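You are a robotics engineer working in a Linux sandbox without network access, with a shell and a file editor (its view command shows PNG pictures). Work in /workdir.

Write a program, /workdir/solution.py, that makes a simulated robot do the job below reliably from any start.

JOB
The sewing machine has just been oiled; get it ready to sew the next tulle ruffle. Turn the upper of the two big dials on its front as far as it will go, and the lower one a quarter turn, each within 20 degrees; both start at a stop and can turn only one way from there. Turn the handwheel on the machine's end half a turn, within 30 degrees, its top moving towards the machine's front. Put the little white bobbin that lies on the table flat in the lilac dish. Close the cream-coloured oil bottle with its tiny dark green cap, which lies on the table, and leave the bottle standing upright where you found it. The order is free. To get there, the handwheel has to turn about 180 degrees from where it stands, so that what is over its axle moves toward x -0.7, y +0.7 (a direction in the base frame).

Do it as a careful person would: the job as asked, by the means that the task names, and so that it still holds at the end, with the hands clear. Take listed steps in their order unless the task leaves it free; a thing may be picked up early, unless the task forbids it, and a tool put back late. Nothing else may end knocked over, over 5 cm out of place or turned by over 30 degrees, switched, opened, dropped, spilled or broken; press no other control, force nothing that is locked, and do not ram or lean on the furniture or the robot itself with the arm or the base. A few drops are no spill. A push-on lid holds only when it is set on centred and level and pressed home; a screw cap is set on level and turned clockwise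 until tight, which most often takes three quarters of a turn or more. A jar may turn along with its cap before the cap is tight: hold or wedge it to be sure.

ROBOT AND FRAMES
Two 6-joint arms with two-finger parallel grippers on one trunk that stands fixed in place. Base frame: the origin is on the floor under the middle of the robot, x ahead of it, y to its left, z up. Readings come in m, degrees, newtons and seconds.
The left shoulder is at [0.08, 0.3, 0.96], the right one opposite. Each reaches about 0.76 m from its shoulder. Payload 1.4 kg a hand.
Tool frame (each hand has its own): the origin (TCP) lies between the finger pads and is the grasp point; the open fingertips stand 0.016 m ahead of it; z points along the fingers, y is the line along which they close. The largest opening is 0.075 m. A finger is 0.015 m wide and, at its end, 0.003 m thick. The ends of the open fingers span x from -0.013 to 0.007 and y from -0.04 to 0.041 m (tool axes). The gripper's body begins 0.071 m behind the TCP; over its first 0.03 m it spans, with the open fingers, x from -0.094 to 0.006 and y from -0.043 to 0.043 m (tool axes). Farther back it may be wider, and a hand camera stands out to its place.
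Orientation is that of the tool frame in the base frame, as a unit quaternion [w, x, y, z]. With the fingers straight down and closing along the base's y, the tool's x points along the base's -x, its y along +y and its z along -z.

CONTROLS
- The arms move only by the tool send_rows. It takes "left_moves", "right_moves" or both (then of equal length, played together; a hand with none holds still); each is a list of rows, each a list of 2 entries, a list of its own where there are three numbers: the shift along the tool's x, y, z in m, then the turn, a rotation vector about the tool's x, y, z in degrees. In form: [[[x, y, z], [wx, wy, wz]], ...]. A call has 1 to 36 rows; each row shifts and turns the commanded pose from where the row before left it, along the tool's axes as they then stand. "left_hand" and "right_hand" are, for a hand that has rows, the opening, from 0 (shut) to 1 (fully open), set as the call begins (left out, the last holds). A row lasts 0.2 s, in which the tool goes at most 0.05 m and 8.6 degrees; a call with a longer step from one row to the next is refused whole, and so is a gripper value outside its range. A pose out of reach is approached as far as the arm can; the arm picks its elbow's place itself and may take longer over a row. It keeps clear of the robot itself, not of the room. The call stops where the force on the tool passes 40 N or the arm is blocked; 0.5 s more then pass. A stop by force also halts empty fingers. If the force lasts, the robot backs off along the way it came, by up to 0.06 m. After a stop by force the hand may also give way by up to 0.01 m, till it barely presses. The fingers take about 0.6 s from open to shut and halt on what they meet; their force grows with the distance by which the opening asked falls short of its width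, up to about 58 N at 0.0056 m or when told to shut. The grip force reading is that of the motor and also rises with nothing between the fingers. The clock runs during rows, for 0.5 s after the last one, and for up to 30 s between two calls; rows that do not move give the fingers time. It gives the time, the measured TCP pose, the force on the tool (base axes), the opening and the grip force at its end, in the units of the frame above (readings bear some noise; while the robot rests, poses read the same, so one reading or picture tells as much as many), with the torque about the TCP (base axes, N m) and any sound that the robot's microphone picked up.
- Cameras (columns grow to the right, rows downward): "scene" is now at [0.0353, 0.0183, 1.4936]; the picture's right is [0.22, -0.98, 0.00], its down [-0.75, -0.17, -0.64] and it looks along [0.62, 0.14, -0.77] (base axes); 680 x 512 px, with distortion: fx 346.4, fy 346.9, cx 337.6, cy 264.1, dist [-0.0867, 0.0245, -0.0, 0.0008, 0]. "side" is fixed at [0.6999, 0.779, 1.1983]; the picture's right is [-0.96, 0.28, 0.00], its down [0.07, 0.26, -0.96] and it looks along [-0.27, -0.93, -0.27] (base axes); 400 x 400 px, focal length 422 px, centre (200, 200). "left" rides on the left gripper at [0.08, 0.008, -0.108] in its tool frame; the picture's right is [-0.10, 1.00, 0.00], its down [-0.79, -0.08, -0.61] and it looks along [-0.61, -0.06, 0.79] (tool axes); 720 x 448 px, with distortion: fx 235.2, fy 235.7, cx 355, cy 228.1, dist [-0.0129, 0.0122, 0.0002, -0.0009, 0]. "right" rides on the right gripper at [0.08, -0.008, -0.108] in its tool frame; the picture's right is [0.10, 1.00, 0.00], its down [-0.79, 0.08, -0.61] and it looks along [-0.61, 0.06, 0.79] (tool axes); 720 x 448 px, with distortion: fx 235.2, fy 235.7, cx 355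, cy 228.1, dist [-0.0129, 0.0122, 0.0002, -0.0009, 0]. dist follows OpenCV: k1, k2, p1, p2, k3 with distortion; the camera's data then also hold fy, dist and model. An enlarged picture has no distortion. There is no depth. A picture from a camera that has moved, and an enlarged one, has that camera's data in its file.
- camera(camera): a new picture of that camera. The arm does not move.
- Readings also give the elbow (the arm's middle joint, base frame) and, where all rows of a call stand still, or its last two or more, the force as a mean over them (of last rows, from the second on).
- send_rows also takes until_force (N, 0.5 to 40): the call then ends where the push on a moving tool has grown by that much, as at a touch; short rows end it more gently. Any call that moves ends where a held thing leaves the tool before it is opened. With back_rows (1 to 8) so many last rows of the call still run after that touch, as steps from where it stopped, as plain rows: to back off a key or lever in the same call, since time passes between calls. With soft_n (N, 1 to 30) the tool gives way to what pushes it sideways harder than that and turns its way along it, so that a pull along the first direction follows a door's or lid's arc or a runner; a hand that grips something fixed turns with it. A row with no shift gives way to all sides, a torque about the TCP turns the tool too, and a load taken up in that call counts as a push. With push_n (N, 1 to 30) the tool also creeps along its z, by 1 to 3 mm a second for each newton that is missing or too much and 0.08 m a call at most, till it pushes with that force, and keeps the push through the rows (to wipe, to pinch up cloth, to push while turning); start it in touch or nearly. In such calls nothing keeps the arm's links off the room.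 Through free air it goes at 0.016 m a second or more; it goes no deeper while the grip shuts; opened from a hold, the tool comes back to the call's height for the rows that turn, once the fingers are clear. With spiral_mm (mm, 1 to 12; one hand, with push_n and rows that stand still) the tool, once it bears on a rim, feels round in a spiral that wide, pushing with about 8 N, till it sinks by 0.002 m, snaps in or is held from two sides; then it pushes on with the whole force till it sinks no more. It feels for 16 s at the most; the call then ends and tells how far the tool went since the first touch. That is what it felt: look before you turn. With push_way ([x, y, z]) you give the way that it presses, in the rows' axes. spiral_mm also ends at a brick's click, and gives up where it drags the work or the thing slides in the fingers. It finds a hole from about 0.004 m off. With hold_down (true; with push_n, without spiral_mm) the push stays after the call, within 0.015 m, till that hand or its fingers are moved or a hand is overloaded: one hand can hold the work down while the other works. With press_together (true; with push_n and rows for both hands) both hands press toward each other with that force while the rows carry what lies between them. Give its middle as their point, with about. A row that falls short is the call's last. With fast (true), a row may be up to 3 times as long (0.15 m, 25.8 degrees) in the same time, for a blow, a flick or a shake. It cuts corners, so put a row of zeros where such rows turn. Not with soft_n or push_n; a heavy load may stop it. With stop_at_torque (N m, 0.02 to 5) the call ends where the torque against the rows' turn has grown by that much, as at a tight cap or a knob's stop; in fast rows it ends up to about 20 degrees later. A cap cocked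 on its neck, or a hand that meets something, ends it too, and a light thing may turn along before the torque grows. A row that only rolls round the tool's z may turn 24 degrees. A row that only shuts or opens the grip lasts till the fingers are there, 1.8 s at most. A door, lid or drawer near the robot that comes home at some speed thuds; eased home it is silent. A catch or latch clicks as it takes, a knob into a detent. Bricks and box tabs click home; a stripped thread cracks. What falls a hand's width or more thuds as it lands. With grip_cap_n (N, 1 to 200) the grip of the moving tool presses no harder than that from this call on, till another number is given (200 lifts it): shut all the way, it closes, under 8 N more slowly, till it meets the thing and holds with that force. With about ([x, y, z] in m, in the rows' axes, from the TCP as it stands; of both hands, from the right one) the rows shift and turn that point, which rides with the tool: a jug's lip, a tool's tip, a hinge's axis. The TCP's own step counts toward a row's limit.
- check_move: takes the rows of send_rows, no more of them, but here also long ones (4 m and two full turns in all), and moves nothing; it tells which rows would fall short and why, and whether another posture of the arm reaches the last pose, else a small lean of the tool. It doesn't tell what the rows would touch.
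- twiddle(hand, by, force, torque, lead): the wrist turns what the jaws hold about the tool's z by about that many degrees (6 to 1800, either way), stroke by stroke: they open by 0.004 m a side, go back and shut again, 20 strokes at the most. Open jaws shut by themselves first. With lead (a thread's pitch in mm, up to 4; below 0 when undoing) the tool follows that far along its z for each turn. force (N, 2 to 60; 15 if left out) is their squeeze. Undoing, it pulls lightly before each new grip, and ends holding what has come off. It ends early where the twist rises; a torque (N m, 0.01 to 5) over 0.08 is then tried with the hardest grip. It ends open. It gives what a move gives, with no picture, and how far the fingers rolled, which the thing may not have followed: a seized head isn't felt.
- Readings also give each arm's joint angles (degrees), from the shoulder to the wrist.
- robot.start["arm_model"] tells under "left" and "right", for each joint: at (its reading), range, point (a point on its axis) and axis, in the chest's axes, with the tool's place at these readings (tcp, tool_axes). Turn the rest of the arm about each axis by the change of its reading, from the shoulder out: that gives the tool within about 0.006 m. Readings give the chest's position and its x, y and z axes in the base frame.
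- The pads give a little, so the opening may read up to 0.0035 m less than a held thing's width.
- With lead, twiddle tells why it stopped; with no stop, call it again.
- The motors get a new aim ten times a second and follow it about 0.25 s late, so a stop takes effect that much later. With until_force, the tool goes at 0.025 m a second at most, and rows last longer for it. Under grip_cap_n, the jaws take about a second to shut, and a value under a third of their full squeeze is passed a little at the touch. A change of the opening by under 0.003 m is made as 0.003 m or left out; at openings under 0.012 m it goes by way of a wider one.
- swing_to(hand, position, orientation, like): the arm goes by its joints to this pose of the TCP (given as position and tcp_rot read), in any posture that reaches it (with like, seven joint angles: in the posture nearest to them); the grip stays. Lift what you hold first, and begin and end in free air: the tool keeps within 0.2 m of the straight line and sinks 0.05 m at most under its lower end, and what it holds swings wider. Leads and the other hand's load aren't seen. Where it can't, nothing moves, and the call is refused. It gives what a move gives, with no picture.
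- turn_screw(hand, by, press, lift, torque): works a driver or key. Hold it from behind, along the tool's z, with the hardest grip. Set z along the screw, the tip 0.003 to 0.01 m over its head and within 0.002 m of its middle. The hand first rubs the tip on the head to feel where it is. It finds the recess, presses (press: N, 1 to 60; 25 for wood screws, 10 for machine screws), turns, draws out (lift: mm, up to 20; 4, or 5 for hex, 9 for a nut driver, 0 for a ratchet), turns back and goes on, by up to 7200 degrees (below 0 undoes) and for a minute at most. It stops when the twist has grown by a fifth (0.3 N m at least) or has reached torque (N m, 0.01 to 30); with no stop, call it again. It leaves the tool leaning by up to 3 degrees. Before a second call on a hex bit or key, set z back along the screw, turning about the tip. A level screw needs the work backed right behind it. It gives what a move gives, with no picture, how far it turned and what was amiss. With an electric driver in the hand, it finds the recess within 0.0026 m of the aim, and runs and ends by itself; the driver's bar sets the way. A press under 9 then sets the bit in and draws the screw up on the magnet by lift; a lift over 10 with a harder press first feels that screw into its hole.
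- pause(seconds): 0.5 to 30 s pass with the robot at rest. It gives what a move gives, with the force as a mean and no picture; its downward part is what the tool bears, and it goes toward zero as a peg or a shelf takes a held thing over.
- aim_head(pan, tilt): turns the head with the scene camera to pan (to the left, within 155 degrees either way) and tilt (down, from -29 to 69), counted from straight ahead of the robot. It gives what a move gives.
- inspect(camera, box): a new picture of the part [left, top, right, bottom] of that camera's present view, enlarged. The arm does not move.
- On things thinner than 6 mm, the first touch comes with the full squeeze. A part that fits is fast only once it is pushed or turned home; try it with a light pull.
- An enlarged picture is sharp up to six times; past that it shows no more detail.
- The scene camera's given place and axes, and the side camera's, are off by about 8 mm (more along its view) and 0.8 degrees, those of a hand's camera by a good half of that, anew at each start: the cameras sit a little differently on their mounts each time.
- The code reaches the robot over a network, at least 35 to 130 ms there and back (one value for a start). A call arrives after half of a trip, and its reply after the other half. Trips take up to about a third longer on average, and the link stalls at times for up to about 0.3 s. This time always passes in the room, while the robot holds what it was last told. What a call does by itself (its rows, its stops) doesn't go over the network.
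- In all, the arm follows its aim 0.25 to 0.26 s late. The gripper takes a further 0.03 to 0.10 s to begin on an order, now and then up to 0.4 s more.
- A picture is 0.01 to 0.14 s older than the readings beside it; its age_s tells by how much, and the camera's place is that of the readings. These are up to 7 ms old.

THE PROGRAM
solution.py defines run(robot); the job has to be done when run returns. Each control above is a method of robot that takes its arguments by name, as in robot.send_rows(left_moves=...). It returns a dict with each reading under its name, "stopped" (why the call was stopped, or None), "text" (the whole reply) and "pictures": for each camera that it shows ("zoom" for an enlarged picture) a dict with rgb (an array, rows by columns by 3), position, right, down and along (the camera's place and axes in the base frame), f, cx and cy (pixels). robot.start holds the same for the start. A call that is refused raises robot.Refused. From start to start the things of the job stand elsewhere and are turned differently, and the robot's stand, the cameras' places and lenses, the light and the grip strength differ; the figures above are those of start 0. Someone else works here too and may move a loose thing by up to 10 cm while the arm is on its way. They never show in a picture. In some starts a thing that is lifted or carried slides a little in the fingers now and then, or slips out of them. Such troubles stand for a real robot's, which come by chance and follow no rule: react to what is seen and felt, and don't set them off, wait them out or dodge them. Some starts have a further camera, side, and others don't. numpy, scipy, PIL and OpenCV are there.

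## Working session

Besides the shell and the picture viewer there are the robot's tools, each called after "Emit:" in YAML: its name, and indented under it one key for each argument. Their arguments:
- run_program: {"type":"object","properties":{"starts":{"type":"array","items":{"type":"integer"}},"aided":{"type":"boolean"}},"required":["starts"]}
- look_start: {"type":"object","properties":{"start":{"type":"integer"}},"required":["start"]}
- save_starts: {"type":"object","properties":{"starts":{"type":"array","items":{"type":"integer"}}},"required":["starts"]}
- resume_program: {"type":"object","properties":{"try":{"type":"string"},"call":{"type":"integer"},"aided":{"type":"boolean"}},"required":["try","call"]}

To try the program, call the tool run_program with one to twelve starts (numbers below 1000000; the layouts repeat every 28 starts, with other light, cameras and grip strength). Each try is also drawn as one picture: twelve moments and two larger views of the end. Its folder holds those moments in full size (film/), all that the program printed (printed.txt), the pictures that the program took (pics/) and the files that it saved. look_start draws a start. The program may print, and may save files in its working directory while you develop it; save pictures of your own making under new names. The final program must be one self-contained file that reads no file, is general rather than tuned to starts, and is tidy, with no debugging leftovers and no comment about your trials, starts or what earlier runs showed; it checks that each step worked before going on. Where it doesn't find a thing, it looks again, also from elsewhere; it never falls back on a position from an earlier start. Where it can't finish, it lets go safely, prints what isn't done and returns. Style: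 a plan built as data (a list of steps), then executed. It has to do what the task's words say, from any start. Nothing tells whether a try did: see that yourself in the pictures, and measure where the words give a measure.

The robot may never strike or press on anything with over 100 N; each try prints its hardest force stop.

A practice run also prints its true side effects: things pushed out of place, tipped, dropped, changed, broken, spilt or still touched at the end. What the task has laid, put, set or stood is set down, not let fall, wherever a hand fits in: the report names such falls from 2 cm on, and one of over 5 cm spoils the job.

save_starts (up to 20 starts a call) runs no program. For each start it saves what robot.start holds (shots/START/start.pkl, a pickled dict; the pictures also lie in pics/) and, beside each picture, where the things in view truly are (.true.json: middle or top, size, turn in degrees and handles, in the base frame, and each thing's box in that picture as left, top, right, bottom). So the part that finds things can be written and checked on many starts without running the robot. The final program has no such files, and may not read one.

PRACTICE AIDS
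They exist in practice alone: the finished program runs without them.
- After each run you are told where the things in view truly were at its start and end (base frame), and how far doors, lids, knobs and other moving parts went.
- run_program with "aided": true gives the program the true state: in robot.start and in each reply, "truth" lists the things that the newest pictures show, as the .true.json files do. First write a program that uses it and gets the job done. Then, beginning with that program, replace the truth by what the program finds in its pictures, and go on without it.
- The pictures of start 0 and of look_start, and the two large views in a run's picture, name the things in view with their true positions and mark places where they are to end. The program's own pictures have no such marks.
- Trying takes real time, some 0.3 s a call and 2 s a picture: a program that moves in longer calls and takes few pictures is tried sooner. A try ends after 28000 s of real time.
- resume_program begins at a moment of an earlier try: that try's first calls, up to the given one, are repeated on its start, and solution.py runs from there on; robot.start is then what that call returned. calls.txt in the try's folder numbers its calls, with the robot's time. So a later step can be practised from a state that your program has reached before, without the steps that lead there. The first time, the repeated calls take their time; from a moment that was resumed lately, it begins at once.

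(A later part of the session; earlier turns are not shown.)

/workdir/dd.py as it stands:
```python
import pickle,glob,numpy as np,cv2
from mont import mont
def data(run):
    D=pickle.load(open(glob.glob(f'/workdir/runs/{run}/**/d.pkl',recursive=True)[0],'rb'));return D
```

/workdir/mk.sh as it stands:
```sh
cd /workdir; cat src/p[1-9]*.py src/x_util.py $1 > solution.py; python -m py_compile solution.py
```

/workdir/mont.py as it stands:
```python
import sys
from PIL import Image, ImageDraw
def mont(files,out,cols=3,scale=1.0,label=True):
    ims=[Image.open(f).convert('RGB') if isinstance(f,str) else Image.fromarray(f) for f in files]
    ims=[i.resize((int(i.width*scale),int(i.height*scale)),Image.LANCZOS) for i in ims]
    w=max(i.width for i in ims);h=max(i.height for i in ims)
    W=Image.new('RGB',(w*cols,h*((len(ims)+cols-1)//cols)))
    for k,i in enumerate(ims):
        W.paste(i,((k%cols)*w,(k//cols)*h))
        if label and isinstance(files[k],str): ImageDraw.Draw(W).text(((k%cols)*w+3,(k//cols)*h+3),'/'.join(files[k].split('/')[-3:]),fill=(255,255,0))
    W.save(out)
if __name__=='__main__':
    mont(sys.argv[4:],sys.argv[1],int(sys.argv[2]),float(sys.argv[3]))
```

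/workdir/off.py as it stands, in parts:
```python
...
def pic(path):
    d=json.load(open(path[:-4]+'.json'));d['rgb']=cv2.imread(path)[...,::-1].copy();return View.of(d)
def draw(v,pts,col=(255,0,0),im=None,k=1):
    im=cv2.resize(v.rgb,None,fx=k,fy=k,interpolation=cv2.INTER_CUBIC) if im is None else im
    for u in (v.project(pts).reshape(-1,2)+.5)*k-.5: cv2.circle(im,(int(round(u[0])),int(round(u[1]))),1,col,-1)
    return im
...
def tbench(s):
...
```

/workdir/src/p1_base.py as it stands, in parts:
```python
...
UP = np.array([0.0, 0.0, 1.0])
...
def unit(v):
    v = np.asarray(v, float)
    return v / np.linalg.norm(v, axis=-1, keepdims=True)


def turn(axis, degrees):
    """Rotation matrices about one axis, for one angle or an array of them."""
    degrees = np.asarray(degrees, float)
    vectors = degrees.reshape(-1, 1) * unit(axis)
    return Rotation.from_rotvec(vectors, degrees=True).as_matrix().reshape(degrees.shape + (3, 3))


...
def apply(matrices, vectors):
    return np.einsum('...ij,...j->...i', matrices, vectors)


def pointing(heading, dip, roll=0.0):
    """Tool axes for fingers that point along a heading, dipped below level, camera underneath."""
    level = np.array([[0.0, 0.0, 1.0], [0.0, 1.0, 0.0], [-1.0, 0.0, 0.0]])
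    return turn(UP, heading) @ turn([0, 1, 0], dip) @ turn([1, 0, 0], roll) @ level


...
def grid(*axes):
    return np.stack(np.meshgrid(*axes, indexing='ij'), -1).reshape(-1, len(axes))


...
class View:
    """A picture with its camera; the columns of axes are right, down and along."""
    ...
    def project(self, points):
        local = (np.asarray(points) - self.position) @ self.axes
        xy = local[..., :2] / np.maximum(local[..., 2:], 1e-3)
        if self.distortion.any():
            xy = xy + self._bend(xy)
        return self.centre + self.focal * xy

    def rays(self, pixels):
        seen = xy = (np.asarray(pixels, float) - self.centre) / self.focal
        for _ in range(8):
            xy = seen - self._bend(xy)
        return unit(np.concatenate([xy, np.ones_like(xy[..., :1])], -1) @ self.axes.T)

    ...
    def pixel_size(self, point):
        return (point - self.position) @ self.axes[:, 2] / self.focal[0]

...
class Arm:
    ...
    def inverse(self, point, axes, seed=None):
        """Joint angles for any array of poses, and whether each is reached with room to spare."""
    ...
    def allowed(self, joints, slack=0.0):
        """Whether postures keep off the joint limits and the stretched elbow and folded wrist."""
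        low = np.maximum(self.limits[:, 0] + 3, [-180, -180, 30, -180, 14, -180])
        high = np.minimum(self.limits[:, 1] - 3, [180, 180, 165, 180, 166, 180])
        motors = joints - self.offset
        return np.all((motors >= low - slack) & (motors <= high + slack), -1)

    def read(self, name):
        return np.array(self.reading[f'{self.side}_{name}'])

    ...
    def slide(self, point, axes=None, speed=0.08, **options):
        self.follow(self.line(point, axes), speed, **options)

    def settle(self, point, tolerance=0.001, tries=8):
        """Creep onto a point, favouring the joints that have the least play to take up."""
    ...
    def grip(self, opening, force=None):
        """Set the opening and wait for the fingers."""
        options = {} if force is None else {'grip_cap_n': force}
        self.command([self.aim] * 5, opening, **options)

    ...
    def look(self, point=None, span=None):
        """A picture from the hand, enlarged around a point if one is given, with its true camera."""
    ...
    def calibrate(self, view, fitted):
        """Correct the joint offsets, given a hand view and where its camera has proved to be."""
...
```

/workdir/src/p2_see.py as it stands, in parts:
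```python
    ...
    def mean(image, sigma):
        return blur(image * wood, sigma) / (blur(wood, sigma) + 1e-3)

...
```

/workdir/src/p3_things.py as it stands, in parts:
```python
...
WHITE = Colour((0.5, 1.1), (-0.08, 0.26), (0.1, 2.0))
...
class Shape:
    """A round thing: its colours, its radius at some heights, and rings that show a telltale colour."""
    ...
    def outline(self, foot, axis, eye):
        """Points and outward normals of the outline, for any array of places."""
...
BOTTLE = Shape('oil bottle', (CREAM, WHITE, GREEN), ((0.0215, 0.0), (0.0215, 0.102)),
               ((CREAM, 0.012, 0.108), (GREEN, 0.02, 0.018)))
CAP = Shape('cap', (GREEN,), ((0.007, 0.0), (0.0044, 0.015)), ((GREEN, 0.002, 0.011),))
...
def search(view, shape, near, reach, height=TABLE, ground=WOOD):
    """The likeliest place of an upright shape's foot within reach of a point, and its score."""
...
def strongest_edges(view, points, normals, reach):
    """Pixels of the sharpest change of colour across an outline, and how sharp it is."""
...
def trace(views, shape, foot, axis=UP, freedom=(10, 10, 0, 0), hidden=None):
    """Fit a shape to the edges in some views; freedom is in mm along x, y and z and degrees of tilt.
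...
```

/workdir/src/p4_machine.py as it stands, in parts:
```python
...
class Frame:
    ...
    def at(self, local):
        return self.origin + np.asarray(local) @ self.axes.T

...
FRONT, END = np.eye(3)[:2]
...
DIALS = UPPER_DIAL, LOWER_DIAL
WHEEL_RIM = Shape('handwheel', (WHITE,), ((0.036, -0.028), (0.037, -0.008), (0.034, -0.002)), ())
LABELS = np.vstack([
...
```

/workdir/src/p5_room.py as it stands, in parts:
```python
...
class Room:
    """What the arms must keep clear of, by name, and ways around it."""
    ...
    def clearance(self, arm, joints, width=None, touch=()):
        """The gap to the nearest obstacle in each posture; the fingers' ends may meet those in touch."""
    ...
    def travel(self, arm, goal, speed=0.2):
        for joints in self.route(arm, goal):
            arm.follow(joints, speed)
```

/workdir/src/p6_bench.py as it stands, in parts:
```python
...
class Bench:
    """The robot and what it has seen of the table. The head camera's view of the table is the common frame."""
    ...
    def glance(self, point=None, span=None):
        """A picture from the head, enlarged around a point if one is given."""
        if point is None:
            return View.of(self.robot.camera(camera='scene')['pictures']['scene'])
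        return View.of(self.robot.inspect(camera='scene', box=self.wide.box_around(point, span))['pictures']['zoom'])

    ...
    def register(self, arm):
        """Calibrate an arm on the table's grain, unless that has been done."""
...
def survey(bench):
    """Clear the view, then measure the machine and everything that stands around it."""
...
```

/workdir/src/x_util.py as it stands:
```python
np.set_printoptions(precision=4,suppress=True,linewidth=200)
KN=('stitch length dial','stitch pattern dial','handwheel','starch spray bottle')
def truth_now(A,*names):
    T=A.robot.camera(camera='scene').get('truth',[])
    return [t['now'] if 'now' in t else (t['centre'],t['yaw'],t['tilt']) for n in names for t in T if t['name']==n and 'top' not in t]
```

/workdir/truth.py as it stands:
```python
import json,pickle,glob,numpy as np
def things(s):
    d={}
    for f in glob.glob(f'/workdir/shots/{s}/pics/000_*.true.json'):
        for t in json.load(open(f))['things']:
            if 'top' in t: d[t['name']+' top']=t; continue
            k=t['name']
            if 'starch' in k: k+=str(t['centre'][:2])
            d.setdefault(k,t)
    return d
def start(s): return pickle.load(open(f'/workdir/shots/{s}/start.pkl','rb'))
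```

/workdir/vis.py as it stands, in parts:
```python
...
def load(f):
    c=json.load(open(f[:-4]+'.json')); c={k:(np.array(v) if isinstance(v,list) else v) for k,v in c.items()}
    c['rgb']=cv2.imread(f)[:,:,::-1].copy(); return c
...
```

View /tmp/m.png

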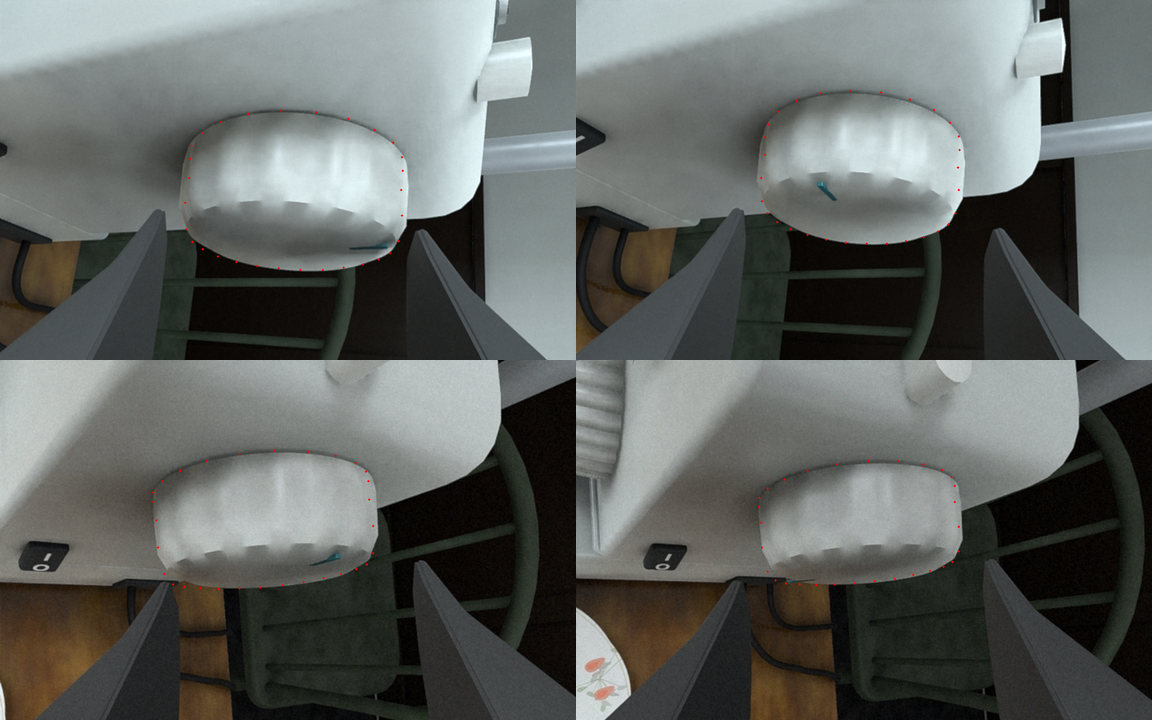

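```bash
cd /workdir; cat > t24.py <<'E'
exec(open('off.py').read())
from mont import mont
n=turn(UP,135)@END;Vs=[]
for r,ks in(('016_start0',(25,46,62,76,98)),('016_start5',(25,41,66))):
  for k in ks:
    v=pic(f'runs/{r}/pics/{k:03d}_zoom.png');x=v.position+v.rays(v.size*[.5,.5])*.17+.015*n
    for i in range(2): x,_,sh=trace([v],WHEEL_RIM,x,n,(10,10,10,0))
    Vs.append((v,x))
res=[]
for rb,hb,rt,ht,hm in grid([.034,.036],[-.028,-.026],[.031,.033,.035],[-.002,-.004],[-.009]):
    S=Shape('w',(WHITE,),((rb,hb),(.037,hm),(rt,ht)),());o=[]
    for v,x in Vs:
        x,_,sh=trace([v],S,x,n,(10,10,10,0));P,N=S.outline(x,n,v.position);px,_=strongest_edges(v,P,N,.002)
        o.append(np.minimum(np.linalg.norm(px-v.project(P),axis=1)*v.pixel_size(x)*1000,1.5).mean())
    res.append((np.mean(o),rb,hb,rt,ht))
for r in sorted(res)[:6]: print(np.round(r,3))
_,rb,hb,rt,ht=min(res);S=Shape('w',(WHITE,),((rb,hb),(.037,-.009),(rt,ht)),());ims=[]
for v,x in Vs[::2]:
    y=trace([v],S,x,n,(10,10,10,0))[0];print((y-x)@v.axes);ims.append(draw(v,S.outline(y,n,v.position)[0])[60:380,130:600])
mont(ims,'/tmp/m.png',2,1)
E
python t24.py
```

```text
[ 0.483  0.036 -0.028  0.031 -0.004]
[ 0.492  0.036 -0.026  0.031 -0.002]
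[ 0.518  0.036 -0.026  0.033 -0.002]
[ 0.529  0.036 -0.028  0.033 -0.004]
[ 0.538  0.034 -0.026  0.031 -0.004]
[ 0.558  0.036 -0.028  0.031 -0.002]
[-0.0002  0.0029 -0.0063]
[ 0.0002  0.0035 -0.0074]
[-0.0003  0.0038 -0.008 ]
[ 0.0008  0.0027 -0.006 ]
```

View /tmp/m.png

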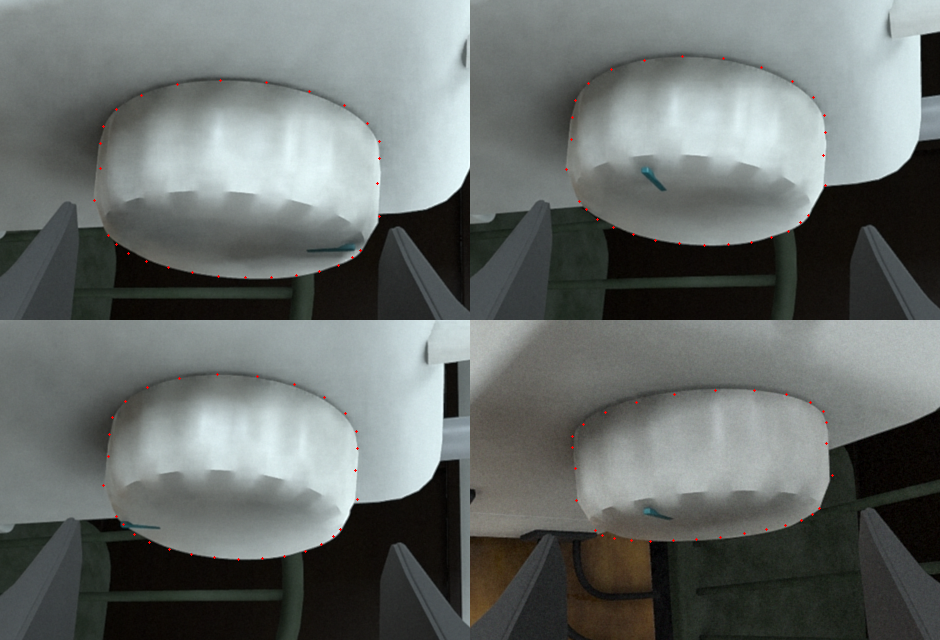

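```bash
cd /workdir; sed -i 's/((0.036, -0.028), (0.037, -0.008), (0.034, -0.002))/((0.036, -0.027), (0.037, -0.008), (0.031, -0.003))/' src/p4_machine.py
cat > src/p8_things.py <<'E'


# ---------------------------------------------------------------- carrying small things

HOVER = 0.06


def pinch_point(axes, foot):
    """Where the tool stands when the fingers' ends are around an upright thing, level with its foot."""
    level = np.abs(axes[..., 2, 0])
    tip = np.stack([0.005 * level - 0.001, 0 * level, 0.016 + 0 * level], -1)
    return foot - apply(axes, tip) + ((0.007 - tip[..., 0]) * level)[..., None] * UP


def plan_pinch(bench, arm, dip, foot, opening, touch):
    """The best heading for pinching at a place with some dip: its worth and the tool's axes."""
    axes = turn(UP, np.arange(-180, 180, 10)) @ pointing(0, dip)
    points = pinch_point(axes, foot) + np.array([0, HOVER / 2, HOVER])[:, None, None] * UP
    joints, reached = arm.inverse(points, axes)
    gaps = bench.room.clearance(arm, joints, opening, touch).min(0)
    strain = np.sum((joints[0, :, 3:] - [0, 90, 0]) ** 2, -1) / 5e6 + 0.003 * ~arm.allowed(joints, -8).all(0)
    worth = np.where(reached.all(0), np.minimum(gaps, 0.025) - strain, -1)
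    return worth.max(), axes[worth.argmax()]
E
cat > t25.py <<'E'
exec(open('off.py').read())
for s in(0,2,3,1,14,5,8,7,26,27):
    b,f=tbench(s);o=[]
    for A in b.arms:
      for dip in(40,45,50,55,60,70,80,90):
        w,R=plan_pinch(b,A,dip,f('oil bottle cap'),.03,('table',));w2,R2=plan_pinch(b,A,dip,f('machine oil bottle')+.125*UP,.03,('oil bottle',))
        hd=lambda R:np.degrees(np.arctan2(-R[0,1],R[1,1]))
        if min(w,w2)>0:o.append('%s%d:%.0f(%.0f)/%.0f(%.0f)'%(A.side[0],dip,w*1e3,hd(R),w2*1e3,hd(R2)))
    print(s,*o)
E
python t25.py
```

```text
0 r40:3(-10)/25(20) r45:3(-10)/25(20)
2 r40:3(-10)/25(40) r45:3(-10)/25(40)
3 r40:3(-10)/25(40) r45:3(-10)/25(40)
1 l40:1(-30)/25(-30) l45:4(-30)/25(-30) l50:7(-30)/25(-30) l55:7(-60)/25(-30) l60:6(-30)/25(-30)
14 l40:2(-20)/25(-40) l45:5(-20)/25(-40) l50:7(-30)/25(-40) l55:7(-60)/25(-40) l60:6(-30)/25(-40) r40:0(-20)/25(50) r45:3(-20)/25(50)
5 l40:4(-10)/25(-50) l45:5(-20)/25(-50) l50:7(-30)/25(-50) l55:8(-60)/25(-50) l60:2(-30)/25(-50) r40:4(-10)/25(30) r45:4(-20)/25(30) r50:6(-30)/25(30) r55:8(-20)/25(30) r60:4(-30)/25(30)
8 l40:4(-10)/25(-40) l45:5(-20)/25(-40) l50:7(-30)/25(-40) l55:8(-60)/25(-40) l60:2(-30)/25(-40) r40:3(-10)/25(50) r45:4(-20)/25(50) r50:6(-30)/25(50) r55:8(-20)/25(50) r60:4(-30)/25(50)
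7 l40:2(-20)/25(-40) l45:4(-30)/25(-40) l50:7(-30)/25(-40) l55:7(-60)/25(-40) l60:6(-30)/25(-40) r45:3(-30)/25(40) r50:5(-30)/25(40) r55:4(-30)/25(40) r60:4(-30)/25(40)
26 l40:3(-10)/25(-60) l45:5(-20)/25(-60) l50:7(-30)/25(-60) l55:8(-90)/25(-60) l60:5(-40)/25(-60) r40:2(-10)/25(40) r45:4(-20)/25(40) r50:6(-30)/25(40) r55:8(-20)/25(40) r60:4(-30)/25(40) r70:3(-50)/25(40)Traceback (most recent call last):
  File "/workdir/t25.py", line 6, in <module>
    w,R=plan_pinch(b,A,dip,f('oil bottle cap'),.03,('table',));w2,R2=plan_pinch(b,A,dip,f('machine oil bottle')+.125*UP,.03,('oil bottle',))
                           ~^^^^^^^^^^^^^^^^^^
  File "<string>", line 21, in <lambda>
KeyError: 'oil bottle cap'
```

```bash
cd /workdir; cat > t26.py <<'E'
exec(open('off.py').read())
for s,side,dips,hs in((0,1,(40,45,50,55),(-20,-10,0,10)),(5,0,(45,50,55,60),(-70,-60,-45,-30,-20)),(5,1,(50,55,60),(-30,-20,-10,0))):
    b,f=tbench(s);A=b.arms[side];c=b.machine.at([.022,.14,.75])
    for d in dips:
        o=[]
        for h in hs:
            R=pointing(h,d);P=pinch_point(R,c)+np.array([0,.03,.06])[:,None]*UP;q,ok=A.inverse(P,R);g=[]
            for name,bl in b.room.blocks.items():
                r=Room();r.blocks={name:bl};x=r.clearance(A,q,.03,('table',));g.append((x.min(),name[:4]+str(x.argmin())))
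            g.sort();o.append('%d:%s j3=%.0f %s'%(h,'ok' if ok.all() else 'NO',q[:,2].min(),','.join('%s=%.0f'%(n,x*1e3) for x,n in g[:2])))
        print(s,A.side,d,' | '.join(o))
E
python t26.py
```

```text
0 right 40 -20:ok j3=43 sauc0=2,tabl0=5 | -10:ok j3=56 spra2=4,sauc0=5 | 0:ok j3=63 spra2=-0,oil 0=2 | 10:ok j3=67 oil 0=-19,spra2=-8
0 right 45 -20:NO j3=24 sauc0=5,spra2=7 | -10:ok j3=44 spra2=4,sauc0=7 | 0:ok j3=52 spra2=-1,oil 0=3 | 10:ok j3=57 oil 0=-16,spra2=-7
0 right 50 -20:NO j3=4 spra2=-4,sauc0=9 | -10:NO j3=14 spra2=4,sauc0=10 | 0:ok j3=36 spra2=-0,oil 1=4 | 10:ok j3=42 oil 0=-13,spra2=-5
0 right 55 -20:NO j3=32 spra2=-15,sauc0=16 | -10:NO j3=27 spra2=-6,sauc0=15 | 0:NO j3=8 spra2=-5,oil 2=-0 | 10:NO j3=8 oil 1=-10,spra2=-4
5 left 45 -70:ok j3=60 sauc0=-11,tabl0=17 | -60:ok j3=68 sauc0=-11,tabl0=17 | -45:ok j3=73 sauc0=-9,spra2=16 | -30:ok j3=74 sauc0=4,spra2=11 | -20:ok j3=72 sauc0=5,spra2=7
5 left 50 -70:ok j3=50 sauc0=2,spra2=13 | -60:ok j3=58 sauc0=2,spra2=12 | -45:ok j3=64 sauc0=3,spra2=11 | -30:ok j3=64 spra2=7,sauc0=7 | -20:ok j3=62 spra0=2,sauc0=8
5 left 55 -70:ok j3=34 spra2=5,sauc0=14 | -60:ok j3=44 spra2=7,sauc0=11 | -45:ok j3=51 spra2=5,sauc0=10 | -30:ok j3=52 spra2=6,sauc0=9 | -20:ok j3=49 spra0=-3,sauc0=9
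5 left 60 -70:NO j3=6 spra2=-0,sauc0=17 | -60:NO j3=14 spra2=0,sauc0=15 | -45:ok j3=31 spra2=2,sauc0=13 | -30:ok j3=32 spra2=5,sauc0=10 | -20:NO j3=28 spra0=-4,sauc0=10
5 right 50 -30:ok j3=56 spra2=7,sauc0=7 | -20:ok j3=67 spra2=6,sauc0=8 | -10:ok j3=75 spra2=4,sauc0=10 | 0:ok j3=81 oil 0=-6,spra2=-0
5 right 55 -30:ok j3=49 spra2=6,sauc0=9 | -20:ok j3=60 spra2=8,sauc0=9 | -10:ok j3=67 spra2=4,sauc0=10 | 0:ok j3=72 oil 0=-4,spra2=1
5 right 60 -30:ok j3=40 spra2=5,sauc0=10 | -20:ok j3=51 spra2=1,sauc0=10 | -10:ok j3=58 spra2=2,sauc0=11 | 0:ok j3=63 oil 0=-1,spra2=3
```

```bash
cd /workdir; cat > src/p8_things.py <<'E'


# ---------------------------------------------------------------- carrying small things

HOVER = 0.07


def pinch_point(axes, foot):
    """Where the tool stands when the fingers' ends are around an upright thing, level with its foot."""
    level = np.abs(axes[..., 2, 0])
    tip = np.stack([0.005 * level - 0.001, 0 * level, 0.016 + 0 * level], -1)
    return foot - apply(axes, tip) + ((0.007 - tip[..., 0]) * level)[..., None] * UP


def plan_pinch(bench, arm, dip, foot, opening, touch, slants=(0.0, 0.5, 1.0)):
    """The best way to pinch at a place with some dip: its worth, the tool's axes and the way out."""
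    axes = turn(UP, np.arange(-120, 121, 5)) @ pointing(0, dip)
    ways = unit([(1 - slant) * UP - slant * axes[:, :, 2] for slant in slants])
    points = pinch_point(axes, foot) + np.linspace(0, HOVER, 4)[:, None, None, None] * ways
    joints, reached = arm.inverse(points, axes)
    gaps = bench.room.clearance(arm, joints, opening, touch).min(0)
    strain = np.sum((joints[0, ..., 3:] - [0, 90, 0]) ** 2, -1) / 5e6 + 0.002 * ~arm.allowed(joints, -6).all(0)
    worth = np.where(reached.all(0), np.minimum(gaps, 0.025) - strain - 0.003 * np.array(slants)[:, None], -1)
    best = np.unravel_index(worth.argmax(), worth.shape)
    return worth[best], axes[best[1]], ways[best]
E
cat > t25.py <<'E'
exec(open('off.py').read())
for s in(0,2,3,1,5,7,26):
    b,f=tbench(s);o=[];t=time.time()
    for A in b.arms:
      for dip in(40,45,50,55,60,70,80):
        w,R,way=plan_pinch(b,A,dip,b.machine.at([.022,.14,.752]),.03,('table',))
        hd=lambda R:np.degrees(np.arctan2(-R[0,1],R[1,1]))
        if w>0:o.append('%s%d:%.0f(%.0f,%.0f)'%(A.side[0],dip,w*1e3,hd(R),np.degrees(np.arcsin(way[2]))))
    print(s,*o,round(time.time()-t,1))
E
python t25.py
```

```text
0 r40:5(-10,65) r45:6(-15,68) r50:0(-5,70) 1.4
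2 r40:4(-15,90) r45:6(-15,68) r50:0(-5,70) 1.5
3 r40:5(-10,65) r45:6(-15,68) r50:0(-5,70) 1.7
1 l40:3(-35,90) l45:6(-30,90) l50:8(-35,90) l55:13(-70,72) l60:12(-70,60) 1.8
5 l40:5(-15,90) l45:7(-20,90) l50:8(-35,90) l55:13(-70,72) l60:9(-50,60) r40:4(-10,65) r45:6(-20,90) r50:7(-40,90) r55:7(-20,90) r60:4(-15,75) 1.7
7 l40:3(-25,90) l45:6(-25,90) l50:8(-40,90) l55:13(-70,72) l60:14(-70,60) r40:2(-30,90) r45:5(-30,90) r50:6(-40,90) r55:6(-35,72) r60:4(-35,60) r70:1(-30,70) 1.7
26 l40:5(-15,90) l45:6(-20,90) l50:8(-40,90) l55:15(-75,72) l60:14(-75,60) r40:4(-15,90) r45:6(-20,90) r50:7(-40,90) r55:8(-55,72) r60:7(-50,60) r70:3(-25,70) 1.6
```

```bash
cd /workdir; cat >> src/x_util.py <<'E'
import pickle
_D={}
def keep(k,v,A=None,**kw):
    _D[k]=dict(view={a:getattr(v,a) for a in View.__dataclass_fields__},**kw)
    if A: _D[k].update(point=A.point,axes=A.axes,width=A.width,joints=A.joints,offset=A.offset,mount_error=A.mount_error)
    pickle.dump(_D,open('data.pkl','wb'));return v
def mm(x): return (np.asarray(x)*1000).round(1)
CN=('oil bottle cap','machine oil bottle')
E
cat > e10.py <<'E'
def cal(b,A):
    v=A.look();f=register(v,b.reference)
    if f is None: print('no registration');return
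    p=A.point;A.calibrate(v,f);print('cal',mm(A.point-p),A.offset.round(1))
def run(robot):
    b=Bench(robot);survey(b);print([mm(A.mount_error) for A in b.arms])
    near=b.machine.at([.022,.14,.75])
    foot,sc=search(b.glance(near,.25),CAP,near,.12);foot,_,sh=trace([b.glance(foot,.06)],CAP,foot);print('cap',foot,sc,sh)
    w,A,dip,R,way=max(((lambda r:(r[0],A,d,r[1],r[2]))(plan_pinch(b,A,d,foot+.002*UP,.03,('table',))) for A in b.arms for d in(45,50,55,60)),key=lambda r:r[0])
    print(A.side,dip,w,way);b.register(A);A.grip(.03)
    b.room.travel(A,A.inverse(pinch_point(R,foot)+HOVER*way,R)[0]);cal(b,A)
    vs=[]
    for h in(HOVER,.035,.015):
        if h<HOVER: A.slide(pinch_point(R,foot)+h*way,R,.05)
        v=keep('pre%d'%len(vs),A.look(foot+.007*UP,.07),A);vs.append(v)
        f1,sc=search(v,CAP,foot,.03);f2,_,sh=trace([v],CAP,f1);f3,_,sh3=trace([v],CAP,f2,UP,(10,10,10,0));f4,_,sh4=trace(vs,CAP,f3,UP,(10,10,10,0))
        print(h,'search',mm(f1-foot),round(sc,2),'plane',mm(f2-foot),round(sh,2),'free',mm(f3-foot),round(sh3,2),'all',mm(f4-foot),round(sh4,2));foot=f2 if h==HOVER else foot
    foot=f4
    A.settle(pinch_point(R,foot)+.010*way);print('settled',mm(A.point-pinch_point(R,foot)-.01*way))
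    A.slide(pinch_point(R,foot)+.002*UP,R,.02);print('low',mm(A.point-pinch_point(R,foot)),A.read('wrist_force'))
    keep('low',A.look(foot+.007*UP,.07),A);print(truth_now(A,*CN))
    A.grip(0,12);print('grip',A.width,A.read('grasp_force'),truth_now(A,*CN));held=(foot-A.point)@A.axes;print('held',mm(held))
    A.slide(A.point+HOVER*way);keep('held',A.look(A.point+A.axes@held+.007*UP,.07),A);print('up',A.width,truth_now(A,*CN),'est',A.point+A.axes@held+.0075*UP)
    bot=b.places['oil bottle'];w,R,_=plan_pinch(b,A,dip,bot+.125*UP,.03,('oil bottle',),(0,));print('place',w,R[:,2])
    b.room.travel(A,A.inverse(bot+.175*UP-R@held,R)[0]);cal(b,A)
    for h in(.175,.147):
        if h<.17: A.slide(bot+h*UP-R@held,R,.04)
        v=keep('bottle%d'%(h*1000),A.look(bot+.1*UP,.2),A);f,_,sh=trace([v],BOTTLE,bot);f,_,sh=trace([v],BOTTLE,f,UP,(10,10,10,0));print('bottle',mm(f-bot),sh);bot=f
        keep('nozzle%d'%(h*1000),A.look(bot+.135*UP,.08),A);print(truth_now(A,*CN),'est',mm(A.point+A.axes@held-bot))
    A.settle(bot+.142*UP-R@held,.0007);print(truth_now(A,*CN),'est',mm(A.point+A.axes@held-bot));keep('over',A.look(bot+.135*UP,.08),A)
    keep('head',b.glance(bot+.135*UP,.08))
    for h in(.134,.128,.123):
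        A.slide(bot+h*UP-R@held,R,.02);print(h,truth_now(A,*CN),'est',mm(A.point+A.axes@held-bot),A.read('wrist_force'),A.width,A.reading['text'][-120:])
    keep('on',A.look(bot+.135*UP,.08),A)
    A.grip(.03);print(truth_now(A,*CN));A.slide(A.point+.03*UP);keep('off',A.look(bot+.135*UP,.08),A);print(truth_now(A,*CN))
    print('OFFSET',A.side,list(A.offset),list(bot),list(A.mount_error))
E
sh mk.sh e10.py
```

```text
(no output)
```

Emit:
run_program:
  starts: [5,0]
  aided: true

```text
start 5: the program ran to its end; ended at 77 s after 72 calls; force stops 0; side effects: none; picture: runs/017_start5/film.png
truly, at the start (base frame, m): stitch length dial middle [0.666, 0.138, 0.971], turned to 0.0 degrees (shut 0.0, open 180.0); stitch pattern dial middle [0.664, 0.137, 0.873], turned to 0.0 degrees (shut 0.0, open 180.0); handwheel middle [0.663, 0.024, 0.964], turned to 0.0 degrees (shut 0.0, open 360.0); wound bobbin middle [0.322, 0.037, 0.756], turned -128.0 degrees; lilac dish top [0.238, 0.144, 0.754], turned 122.0 degrees; machine oil bottle middle [0.396, -0.091, 0.818], turned 149.0 degrees; starch spray bottle middle [0.521, -0.136, 0.865], turned 173.0 degrees; gathered tulle ruffle middle [0.575, 0.373, 0.78], its own corners [[0.48, 0.344, 0.751], [0.609, 0.463, 0.786], [0.616, 0.47, 0.812], [0.499, 0.363, 0.816]], 44% lying open; starch spray trigger middle [0.524, -0.115, 0.94], turned to -0.0 degrees (shut 0.0, open 22.0); lilac dish middle [0.238, 0.144, 0.761], turned 122.0 degrees; starch spray bottle middle [0.603, -0.134, 0.865], turned 177.0 degrees; starch spray trigger middle [0.604, -0.112, 0.94], turned to -0.0 degrees (shut 0.0, open 22.0); flowered saucer middle [0.533, 0.064, 0.764], turned -135.0 degrees; oil bottle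 cap middle [0.559, -0.049, 0.757], turned -135.0 degrees; power switch middle [0.64, 0.063, 0.861], turned to 14.0 degrees (shut -14.0, open 14.0); bobbin winder middle [0.676, 0.085, 1.029], slid to 0.0 (shut 0.0, open 0.008)
truly, at the end (base frame, m): stitch length dial middle [0.666, 0.138, 0.971], turned to 0.0 degrees (shut 0.0, open 180.0); stitch pattern dial middle [0.664, 0.137, 0.873], turned to 0.0 degrees (shut 0.0, open 180.0); handwheel middle [0.663, 0.024, 0.964], turned to 0.0 degrees (shut 0.0, open 360.0); wound bobbin middle [0.322, 0.037, 0.756], turned -128.0 degrees; lilac dish top [0.238, 0.144, 0.754], turned 122.0 degrees; machine oil bottle middle [0.396, -0.091, 0.818], turned 149.0 degrees; starch spray trigger middle [0.524, -0.115, 0.94], turned to -0.0 degrees (shut 0.0, open 22.0); starch spray bottle middle [0.521, -0.136, 0.865], turned 173.0 degrees; starch spray trigger middle [0.604, -0.112, 0.94], turned to -0.0 degrees (shut 0.0, open 22.0); starch spray bottle middle [0.603, -0.134, 0.865], turned 177.0 degrees; oil bottle cap middle [0.554, -0.044, 0.757], turned -135.0 degrees; flowered saucer middle [0.533, 0.064, 0.764], turned -135.0 degrees; power switch middle [0.64, 0.063, 0.861], turned to 14.0 degrees (shut -14.0, open 14.0); lilac dish middle [0.238, 0.144, 0.761], turned 122.0 degrees; bobbin winder middle [0.676, 0.085, 1.029], slid to 0.0 (shut 0.0, open 0.008); winder shaft middle [0.684, 0.076, 1.03], turned to -0.0 degrees (shut 0.0, open 360.0)
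truly, parts that move: stitch length dial turns from 0 (shut) to 180 (open) degrees: 0 at the start, 0 to 0 on the way, 0 at the end; stitch pattern dial turns from 0 (shut) to 180 (open) degrees: 0 at the start, 0 to 0 on the way, 0 at the end; handwheel turns from 0 (shut) to 360 (open) degrees: 0 at the start, 0 to 0 on the way, 0 at the end; starch spray trigger turns from 0 (shut) to 22 (open) degrees: -0 at the start, -0 to -0 on the way, -0 at the end; starch spray trigger turns from 0 (shut) to 22 (open) degrees: -0 at the start, -0 to -0 on the way, -0 at the end; power switch turns from -14 (shut) to 14 (open) degrees: 14 at the start, 14 to 14 on the way, 14 at the end; bobbin winder slides from 0 (shut) to 8 (open) mm: 0 at the start, 0 to 0 on the way, 0 at the end; winder shaft turns from 0 (shut) to 360 (open) degrees: -0 at the start, -0 to -0 on the way, -0 at the end
-0.8  0.2]
0.07 search [ 2.  -1.8  0. ] 0.76 plane [ 2.4 -1.2  0. ] 0.88 free [ 2.8 -2.1 -0.7] 0.88 all [ 2.8 -2.1 -0.7] 0.88
0.035 search [-1.3  0.9  0. ] 0.58 plane [-1.2  1.5  0. ] 0.79 free [ 2.6 -7.7 -4.6] 0.83 all [ 1.9 -5.5 -3.5] 0.67
0.015 search [-3.3  4.   0. ] 0.37 plane [-3.1  4.   0. ] 0.5 free [-0.8 -1.8 -2.5] 0.62 all [ 2.2 -6.  -3.9] 0.6
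settled [ 1.   0.  -0.2]
low [ 2.  -0.3  6.4] [-9.3  6.1  2. ]
[([0.559, -0.049, 0.757], -135.0, 0), ([0.396, -0.091, 0.818], 149.0, 0)]
grip 0.0 44.3 [([0.559, -0.049, 0.757], -135.0, 0), ([0.396, -0.091, 0.818], 149.0, 0)]
held [ 9.6 -0.5 22.1]
up 0.0 [([0.554, -0.044, 0.757], -135.0, 0), ([0.396, -0.091, 0.818], 149.0, 0)] est [ 0.552  -0.0201  0.8047]
place 0.024857138720279115 [ 0.3687 -0.4394 -0.8192]
cal [ -5.7   7.8 -11.4] [-2.2  2.9 -3.3  4.7 -0.4  0.1]
bottle [-1.6  1.3  1.7] 0.6451612903225806
[([0.554, -0.044, 0.757], -135.0, 0), ([0.396, -0.091, 0.818], 149.0, 0)] est [ -3.9   6.1 159.4]
bottle [-0.4  0.5 -0.1] 0.5483870967741935
[([0.554, -0.044, 0.757], -135.0, 0), ([0.396, -0.091, 0.818], 149.0, 0)] est [  0.6  -0.6 148.7]
[([0.554, -0.044, 0.757], -135.0, 0), ([0.396, -0.091, 0.818], 149.0, 0)] est [  0.6   0.2 142.1]
0.134 [([0.554, -0.044, 0.757], -135.0, 0), ([0.396, -0.091, 0.818], 149.0, 0)] est [  0.9   0.2 134.7] [ 4.6 -6.8  1.6] 0.0 t position: [0.0, 0.0, 0.96]
chest axes: [[1.0, 0.0, 0.0], [0.0, 1.0, 0.0], [0.0, 0.0, 1.0]]
head pan, tilt: [4.9, 58.0]
0.128 [([0.554, -0.044, 0.757], -135.0, 0), ([0.396, -0.091, 0.818], 149.0, 0)] est [  0.9  -0.9 129.4] [ 1.8 -2.4  2.3] 0.0 t position: [0.0, 0.0, 0.96]
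chest axes: [[1.0, 0.0, 0.0], [0.0, 1.0, 0.0], [0.0, 0.0, 1.0]]
head pan, tilt: [4.9, 58.0]
0.123 [([0.554, -0.044, 0.757], -135.0, 0), ([0.396, -0.091, 0.818], 149.0, 0)] est [  2.3  -2.3 126.3] [ 0.7 -0.2  2.8] 0.0 t position: [0.0, 0.0, 0.96]
chest axes: [[1.0, 0.0, 0.0], [0.0, 1.0, 0.0], [0.0, 0.0, 1.0]]
head pan, tilt: [4.9, 58.0]
[([0.554, -0.044, 0.757], -135.0, 0), ([0.396, -0.091, 0.818], 149.0, 0)]
[([0.554, -0.044, 0.757], -135.0, 0), ([0.396, -0.091, 0.818], 149.0, 0)]
OFFSET left [np.float64(-2.197487591943902), np.float64(2.932824852803079), np.float64(-3.332577195495193), np.float64(4.6859602470597865), np.float64(-0.387495335741979), np.float64(0.11760283758821577)] [np.float64(0.4021673653130369), np.float64(-0.09221580825635692), np.float64(0.7515920302544989)] [np.float64(0.0018539632674559048), np.float64(0.0004276024813720178), np.float64(-0.0027713951024082167)]

start 0: the program ran to its end; ended at 72 s after 72 calls; force stops 0; side effects: none; picture: runs/017_start0/film.png
truly, at the start (base frame, m): stitch length dial middle [0.772, 0.103, 0.971], turned to 0.0 degrees (shut 0.0, open 180.0); stitch pattern dial middle [0.77, 0.101, 0.873], turned to 0.0 degrees (shut 0.0, open 180.0); handwheel middle [0.769, -0.012, 0.964], turned to 0.0 degrees (shut 0.0, open 360.0); wound bobbin middle [0.441, 0.151, 0.756], turned -2.0 degrees; lilac dish top [0.396, 0.071, 0.754], turned -142.0 degrees; machine oil bottle middle [0.493, -0.135, 0.818], turned 40.0 degrees; starch spray bottle middle [0.627, -0.172, 0.865], turned 173.0 degrees; lilac dish middle [0.396, 0.071, 0.761], turned -142.0 degrees; starch spray trigger middle [0.63, -0.15, 0.94], turned to -0.0 degrees (shut 0.0, open 22.0); gathered tulle ruffle middle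 [0.681, 0.338, 0.78], its own corners [[0.586, 0.308, 0.751], [0.715, 0.427, 0.786], [0.722, 0.435, 0.812], [0.605, 0.328, 0.816]], 44% lying open; starch spray bottle middle [0.709, -0.169, 0.865], turned 177.0 degrees; starch spray trigger middle [0.71, -0.148, 0.94], turned to -0.0 degrees (shut 0.0, open 22.0); sewing machine plug middle [0.272, 0.06, 0.668], turned -45.0 degrees; oil bottle cap middle [0.665, -0.085, 0.757], turned -135.0 degrees; flowered saucer middle [0.639, 0.029, 0.764], turned -135.0 degrees; power switch middle [0.746, 0.027, 0.861], turned to 14.0 degrees (shut -14.0, open 14.0)
truly, at the end (base frame, m): stitch length dial middle [0.772, 0.103, 0.971], turned to 0.0 degrees (shut 0.0, open 180.0); stitch pattern dial middle [0.77, 0.101, 0.873], turned to 0.0 degrees (shut 0.0, open 180.0); handwheel middle [0.769, -0.012, 0.964], turned to 0.0 degrees (shut 0.0, open 360.0); wound bobbin middle [0.441, 0.151, 0.756], turned -2.0 degrees; lilac dish top [0.396, 0.071, 0.754], turned -142.0 degrees; machine oil bottle middle [0.488, -0.135, 0.818], turned 40.0 degrees; oil bottle cap middle [0.489, -0.135, 0.884], turned -94.0 degrees; starch spray trigger middle [0.63, -0.15, 0.94], turned to -0.0 degrees (shut 0.0, open 22.0); starch spray bottle middle [0.627, -0.172, 0.865], turned 173.0 degrees; starch spray trigger middle [0.71, -0.148, 0.94], turned to -0.0 degrees (shut 0.0, open 22.0); starch spray bottle middle [0.709, -0.169, 0.865], turned 177.0 degrees; sewing pin middle [0.638, 0.001, 0.757], turned 176.0 degrees; sewing pin middle [0.632, 0.005, 0.757], turned -8.0 degrees; sewing pin middle [0.634, 0.015, 0.757], turned -165.0 degrees; sewing pin middle [0.623, 0.024, 0.757], turned -3.0 degrees; sewing pin middle [0.638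, 0.011, 0.758], turned 55.0 degrees
truly, parts that move: stitch length dial turns from 0 (shut) to 180 (open) degrees: 0 at the start, 0 to 0 on the way, 0 at the end; stitch pattern dial turns from 0 (shut) to 180 (open) degrees: 0 at the start, 0 to 0 on the way, 0 at the end; handwheel turns from 0 (shut) to 360 (open) degrees: 0 at the start, 0 to 0 on the way, 0 at the end; starch spray trigger turns from 0 (shut) to 22 (open) degrees: -0 at the start, -0 to -0 on the way, -0 at the end; starch spray trigger turns from 0 (shut) to 22 (open) degrees: -0 at the start, -0 to -0 on the way, -0 at the end; power switch turns from -14 (shut) to 14 (open) degrees: 14 at the start, 14 to 14 on the way, 14 at the end; bobbin winder slides from 0 (shut) to 8 (open) mm: 0 at the start, 0 to 0 on the way, 0 at the end; winder shaft turns from 0 (shut) to 360 (open) degrees: -0 at the start, -0 to -0 on the way, -0 at the end
9  0.  -3.2] [-1.1 -0.6  1.7  0.2  0.1  0.9]
0.07 search [0.1 0.5 0. ] 0.91 plane [0.3 0.3 0. ] 1.0 free [ 2.1 -0.2 -1.2] 1.0 all [ 2.1 -0.2 -1.2] 1.0
0.035 search [ 1.  -0.1  0. ] 0.88 plane [ 2.1 -0.2  0. ] 0.98 free [1.  0.2 0.5] 1.0 all [-2.5  1.   1.9] 0.52
0.015 search [ 2.9 -0.3  0. ] 0.64 plane [ 1.9 -0.   0. ] 0.81 free [0.5 0.4 0.6] 1.0 all [-1.4  0.8  1.3] 0.6
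settled [1.  0.4 2.2]
low [2.7 2.9 9.9] [0.6 0.2 1.3]
[([0.665, -0.085, 0.757], -135.0, 0), ([0.493, -0.135, 0.818], 40.0, 0)]
grip 0.0115 10.0 [([0.665, -0.083, 0.758], -133.0, 0), ([0.493, -0.135, 0.818], 40.0, 0)]
held [ 5.5 -1.6 17.7]
up 0.0115 [([0.642, -0.078, 0.814], -133.0, 1), ([0.493, -0.135, 0.818], 40.0, 0)] est [ 0.6408 -0.087   0.8159]
place 0.024998980826672776 [ 0.6645  0.2418 -0.7071]
cal [-2.  -1.4  4.4] [-1.2 -1.3  1.5  1.2  0.1  1.4]
bottle [-5.4 -0.3  7.2] 0.4838709677419355
[([0.491, -0.135, 0.93], -93.0, 1), ([0.493, -0.135, 0.818], 40.0, 0)] est [  2.4   0.4 170. ]
bottle [-0.7  0.6  0. ] 0.532258064516129
[([0.489, -0.136, 0.908], -92.0, 1), ([0.493, -0.135, 0.818], 40.0, 0)] est [  0.6  -0.3 147.9]
[([0.489, -0.135, 0.902], -92.0, 1), ([0.493, -0.135, 0.818], 40.0, 0)] est [  0.1   0.4 142. ]
0.134 [([0.489, -0.135, 0.894], -92.0, 2), ([0.493, -0.135, 0.819], 40.0, 0)] est [  0.1   0.6 134. ] [2.5 1.5 2.9] 0.0111 tion: [-0.0, 0.0001, 0.9599]
chest axes: [[1.0, 0.0, 0.0], [0.0, 1.0, 0.0], [0.0, 0.0, 1.0]]
head pan, tilt: [5.0, 58.0]
0.128 [([0.489, -0.135, 0.89], -92.0, 2), ([0.493, -0.135, 0.819], 40.0, 0)] est [  0.8  -0.3 129.1] [-2.  -0.2  0.8] 0.0109 tion: [-0.0, 0.0001, 0.9599]
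chest axes: [[1.0, 0.0, 0.0], [0.0, 1.0, 0.0], [0.0, 0.0, 1.0]]
head pan, tilt: [5.0, 58.0]
0.123 [([0.491, -0.135, 0.886], -92.0, 2), ([0.49, -0.135, 0.819], 40.0, 1)] est [  1.6   1.6 125.2] [ 0.7 -0.7  1.7] 0.0109 tion: [-0.0, 0.0001, 0.9599]
chest axes: [[1.0, 0.0, 0.0], [0.0, 1.0, 0.0], [0.0, 0.0, 1.0]]
head pan, tilt: [5.0, 58.0]
[([0.489, -0.135, 0.884], -94.0, 0), ([0.488, -0.135, 0.818], 40.0, 0)]
[([0.489, -0.135, 0.884], -94.0, 0), ([0.488, -0.135, 0.818], 40.0, 0)]
OFFSET right [np.float64(-1.1901793388306317), np.float64(-1.2832232187703496), np.float64(1.4967209943488642), np.float64(1.2062786255247504), np.float64(0.14376002661042767), np.float64(1.4380434597198317)] [np.float64(0.48513773978483987), np.float64(-0.14522019906810366), np.float64(0.7572273215490318)] [np.float64(-0.0016460620194867354), np.float64(-0.002087691680384687), np.float64(0.0012104591556027916)]
```

```bash
cd /workdir; head -6 runs/017_start5/printed.txt | cut -c1-200; head -5 runs/017_start0/printed.txt| cut -c1-200; cat dd.py; cat > sh.py <<'E'
import sys,pickle
from mont import mont
ims=[]
for a in sys.argv[3:]:
    r,ks=a.split(':');D=pickle.load(open(f'/workdir/runs/{r}/data.pkl','rb'))
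    ims+=[D[k]['view']['rgb'] for k in ks.split(',')]
mont(ims,'/tmp/m.png',int(sys.argv[1]),float(sys.argv[2]))
E
python sh.py 3 .62 017_start0:pre0,pre2,low,held,bottle175,over,on,off,head 017_start5:pre0,pre2,low
```

```text
[array([ 1.9,  0.4, -2.8]), array([5.9, 2.1, 3.8])]
cap [ 0.5669 -0.0515  0.75  ] 0.9180488586425781 0.9285714285714286
left 55 0.0124303492156407 [-0.2424  0.5198  0.8192]
cal [6.8 2.  4.1] [-2.2  5.2 -9.5  8.8 -0.8  0.2]
0.07 search [ 2.  -1.8  0. ] 0.76 plane [ 2.4 -1.2  0. ] 0.88 free [ 2.8 -2.1 -0.7] 0.88 all [ 2.8 -2.1 -0.7] 0.88
0.035 search [-1.3  0.9  0. ] 0.58 plane [-1.2  1.5  0. ] 0.79 free [ 2.6 -7.7 -4.6] 0.83 all [ 1.9 -5.5 -3.5] 0.67
[array([-1. ,  0.1,  2.1]), array([-1.6, -2.1,  1.2])]
cap [ 0.6668 -0.0967  0.75  ] 0.906100869178772 0.9761904761904762
right 45 0.0054383988466510085 [-0.3596  0.1309  0.9239]
cal [ 1.9  0.  -3.2] [-1.1 -0.6  1.7  0.2  0.1  0.9]
0.07 search [0.1 0.5 0. ] 0.91 plane [0.3 0.3 0. ] 1.0 free [ 2.1 -0.2 -1.2] 1.0 all [ 2.1 -0.2 -1.2] 1.0
import pickle,glob,numpy as np,cv2
from mont import mont
def data(run):
    D=pickle.load(open(glob.glob(f'/workdir/runs/{run}/**/d.pkl',recursive=True)[0],'rb'));return D
```

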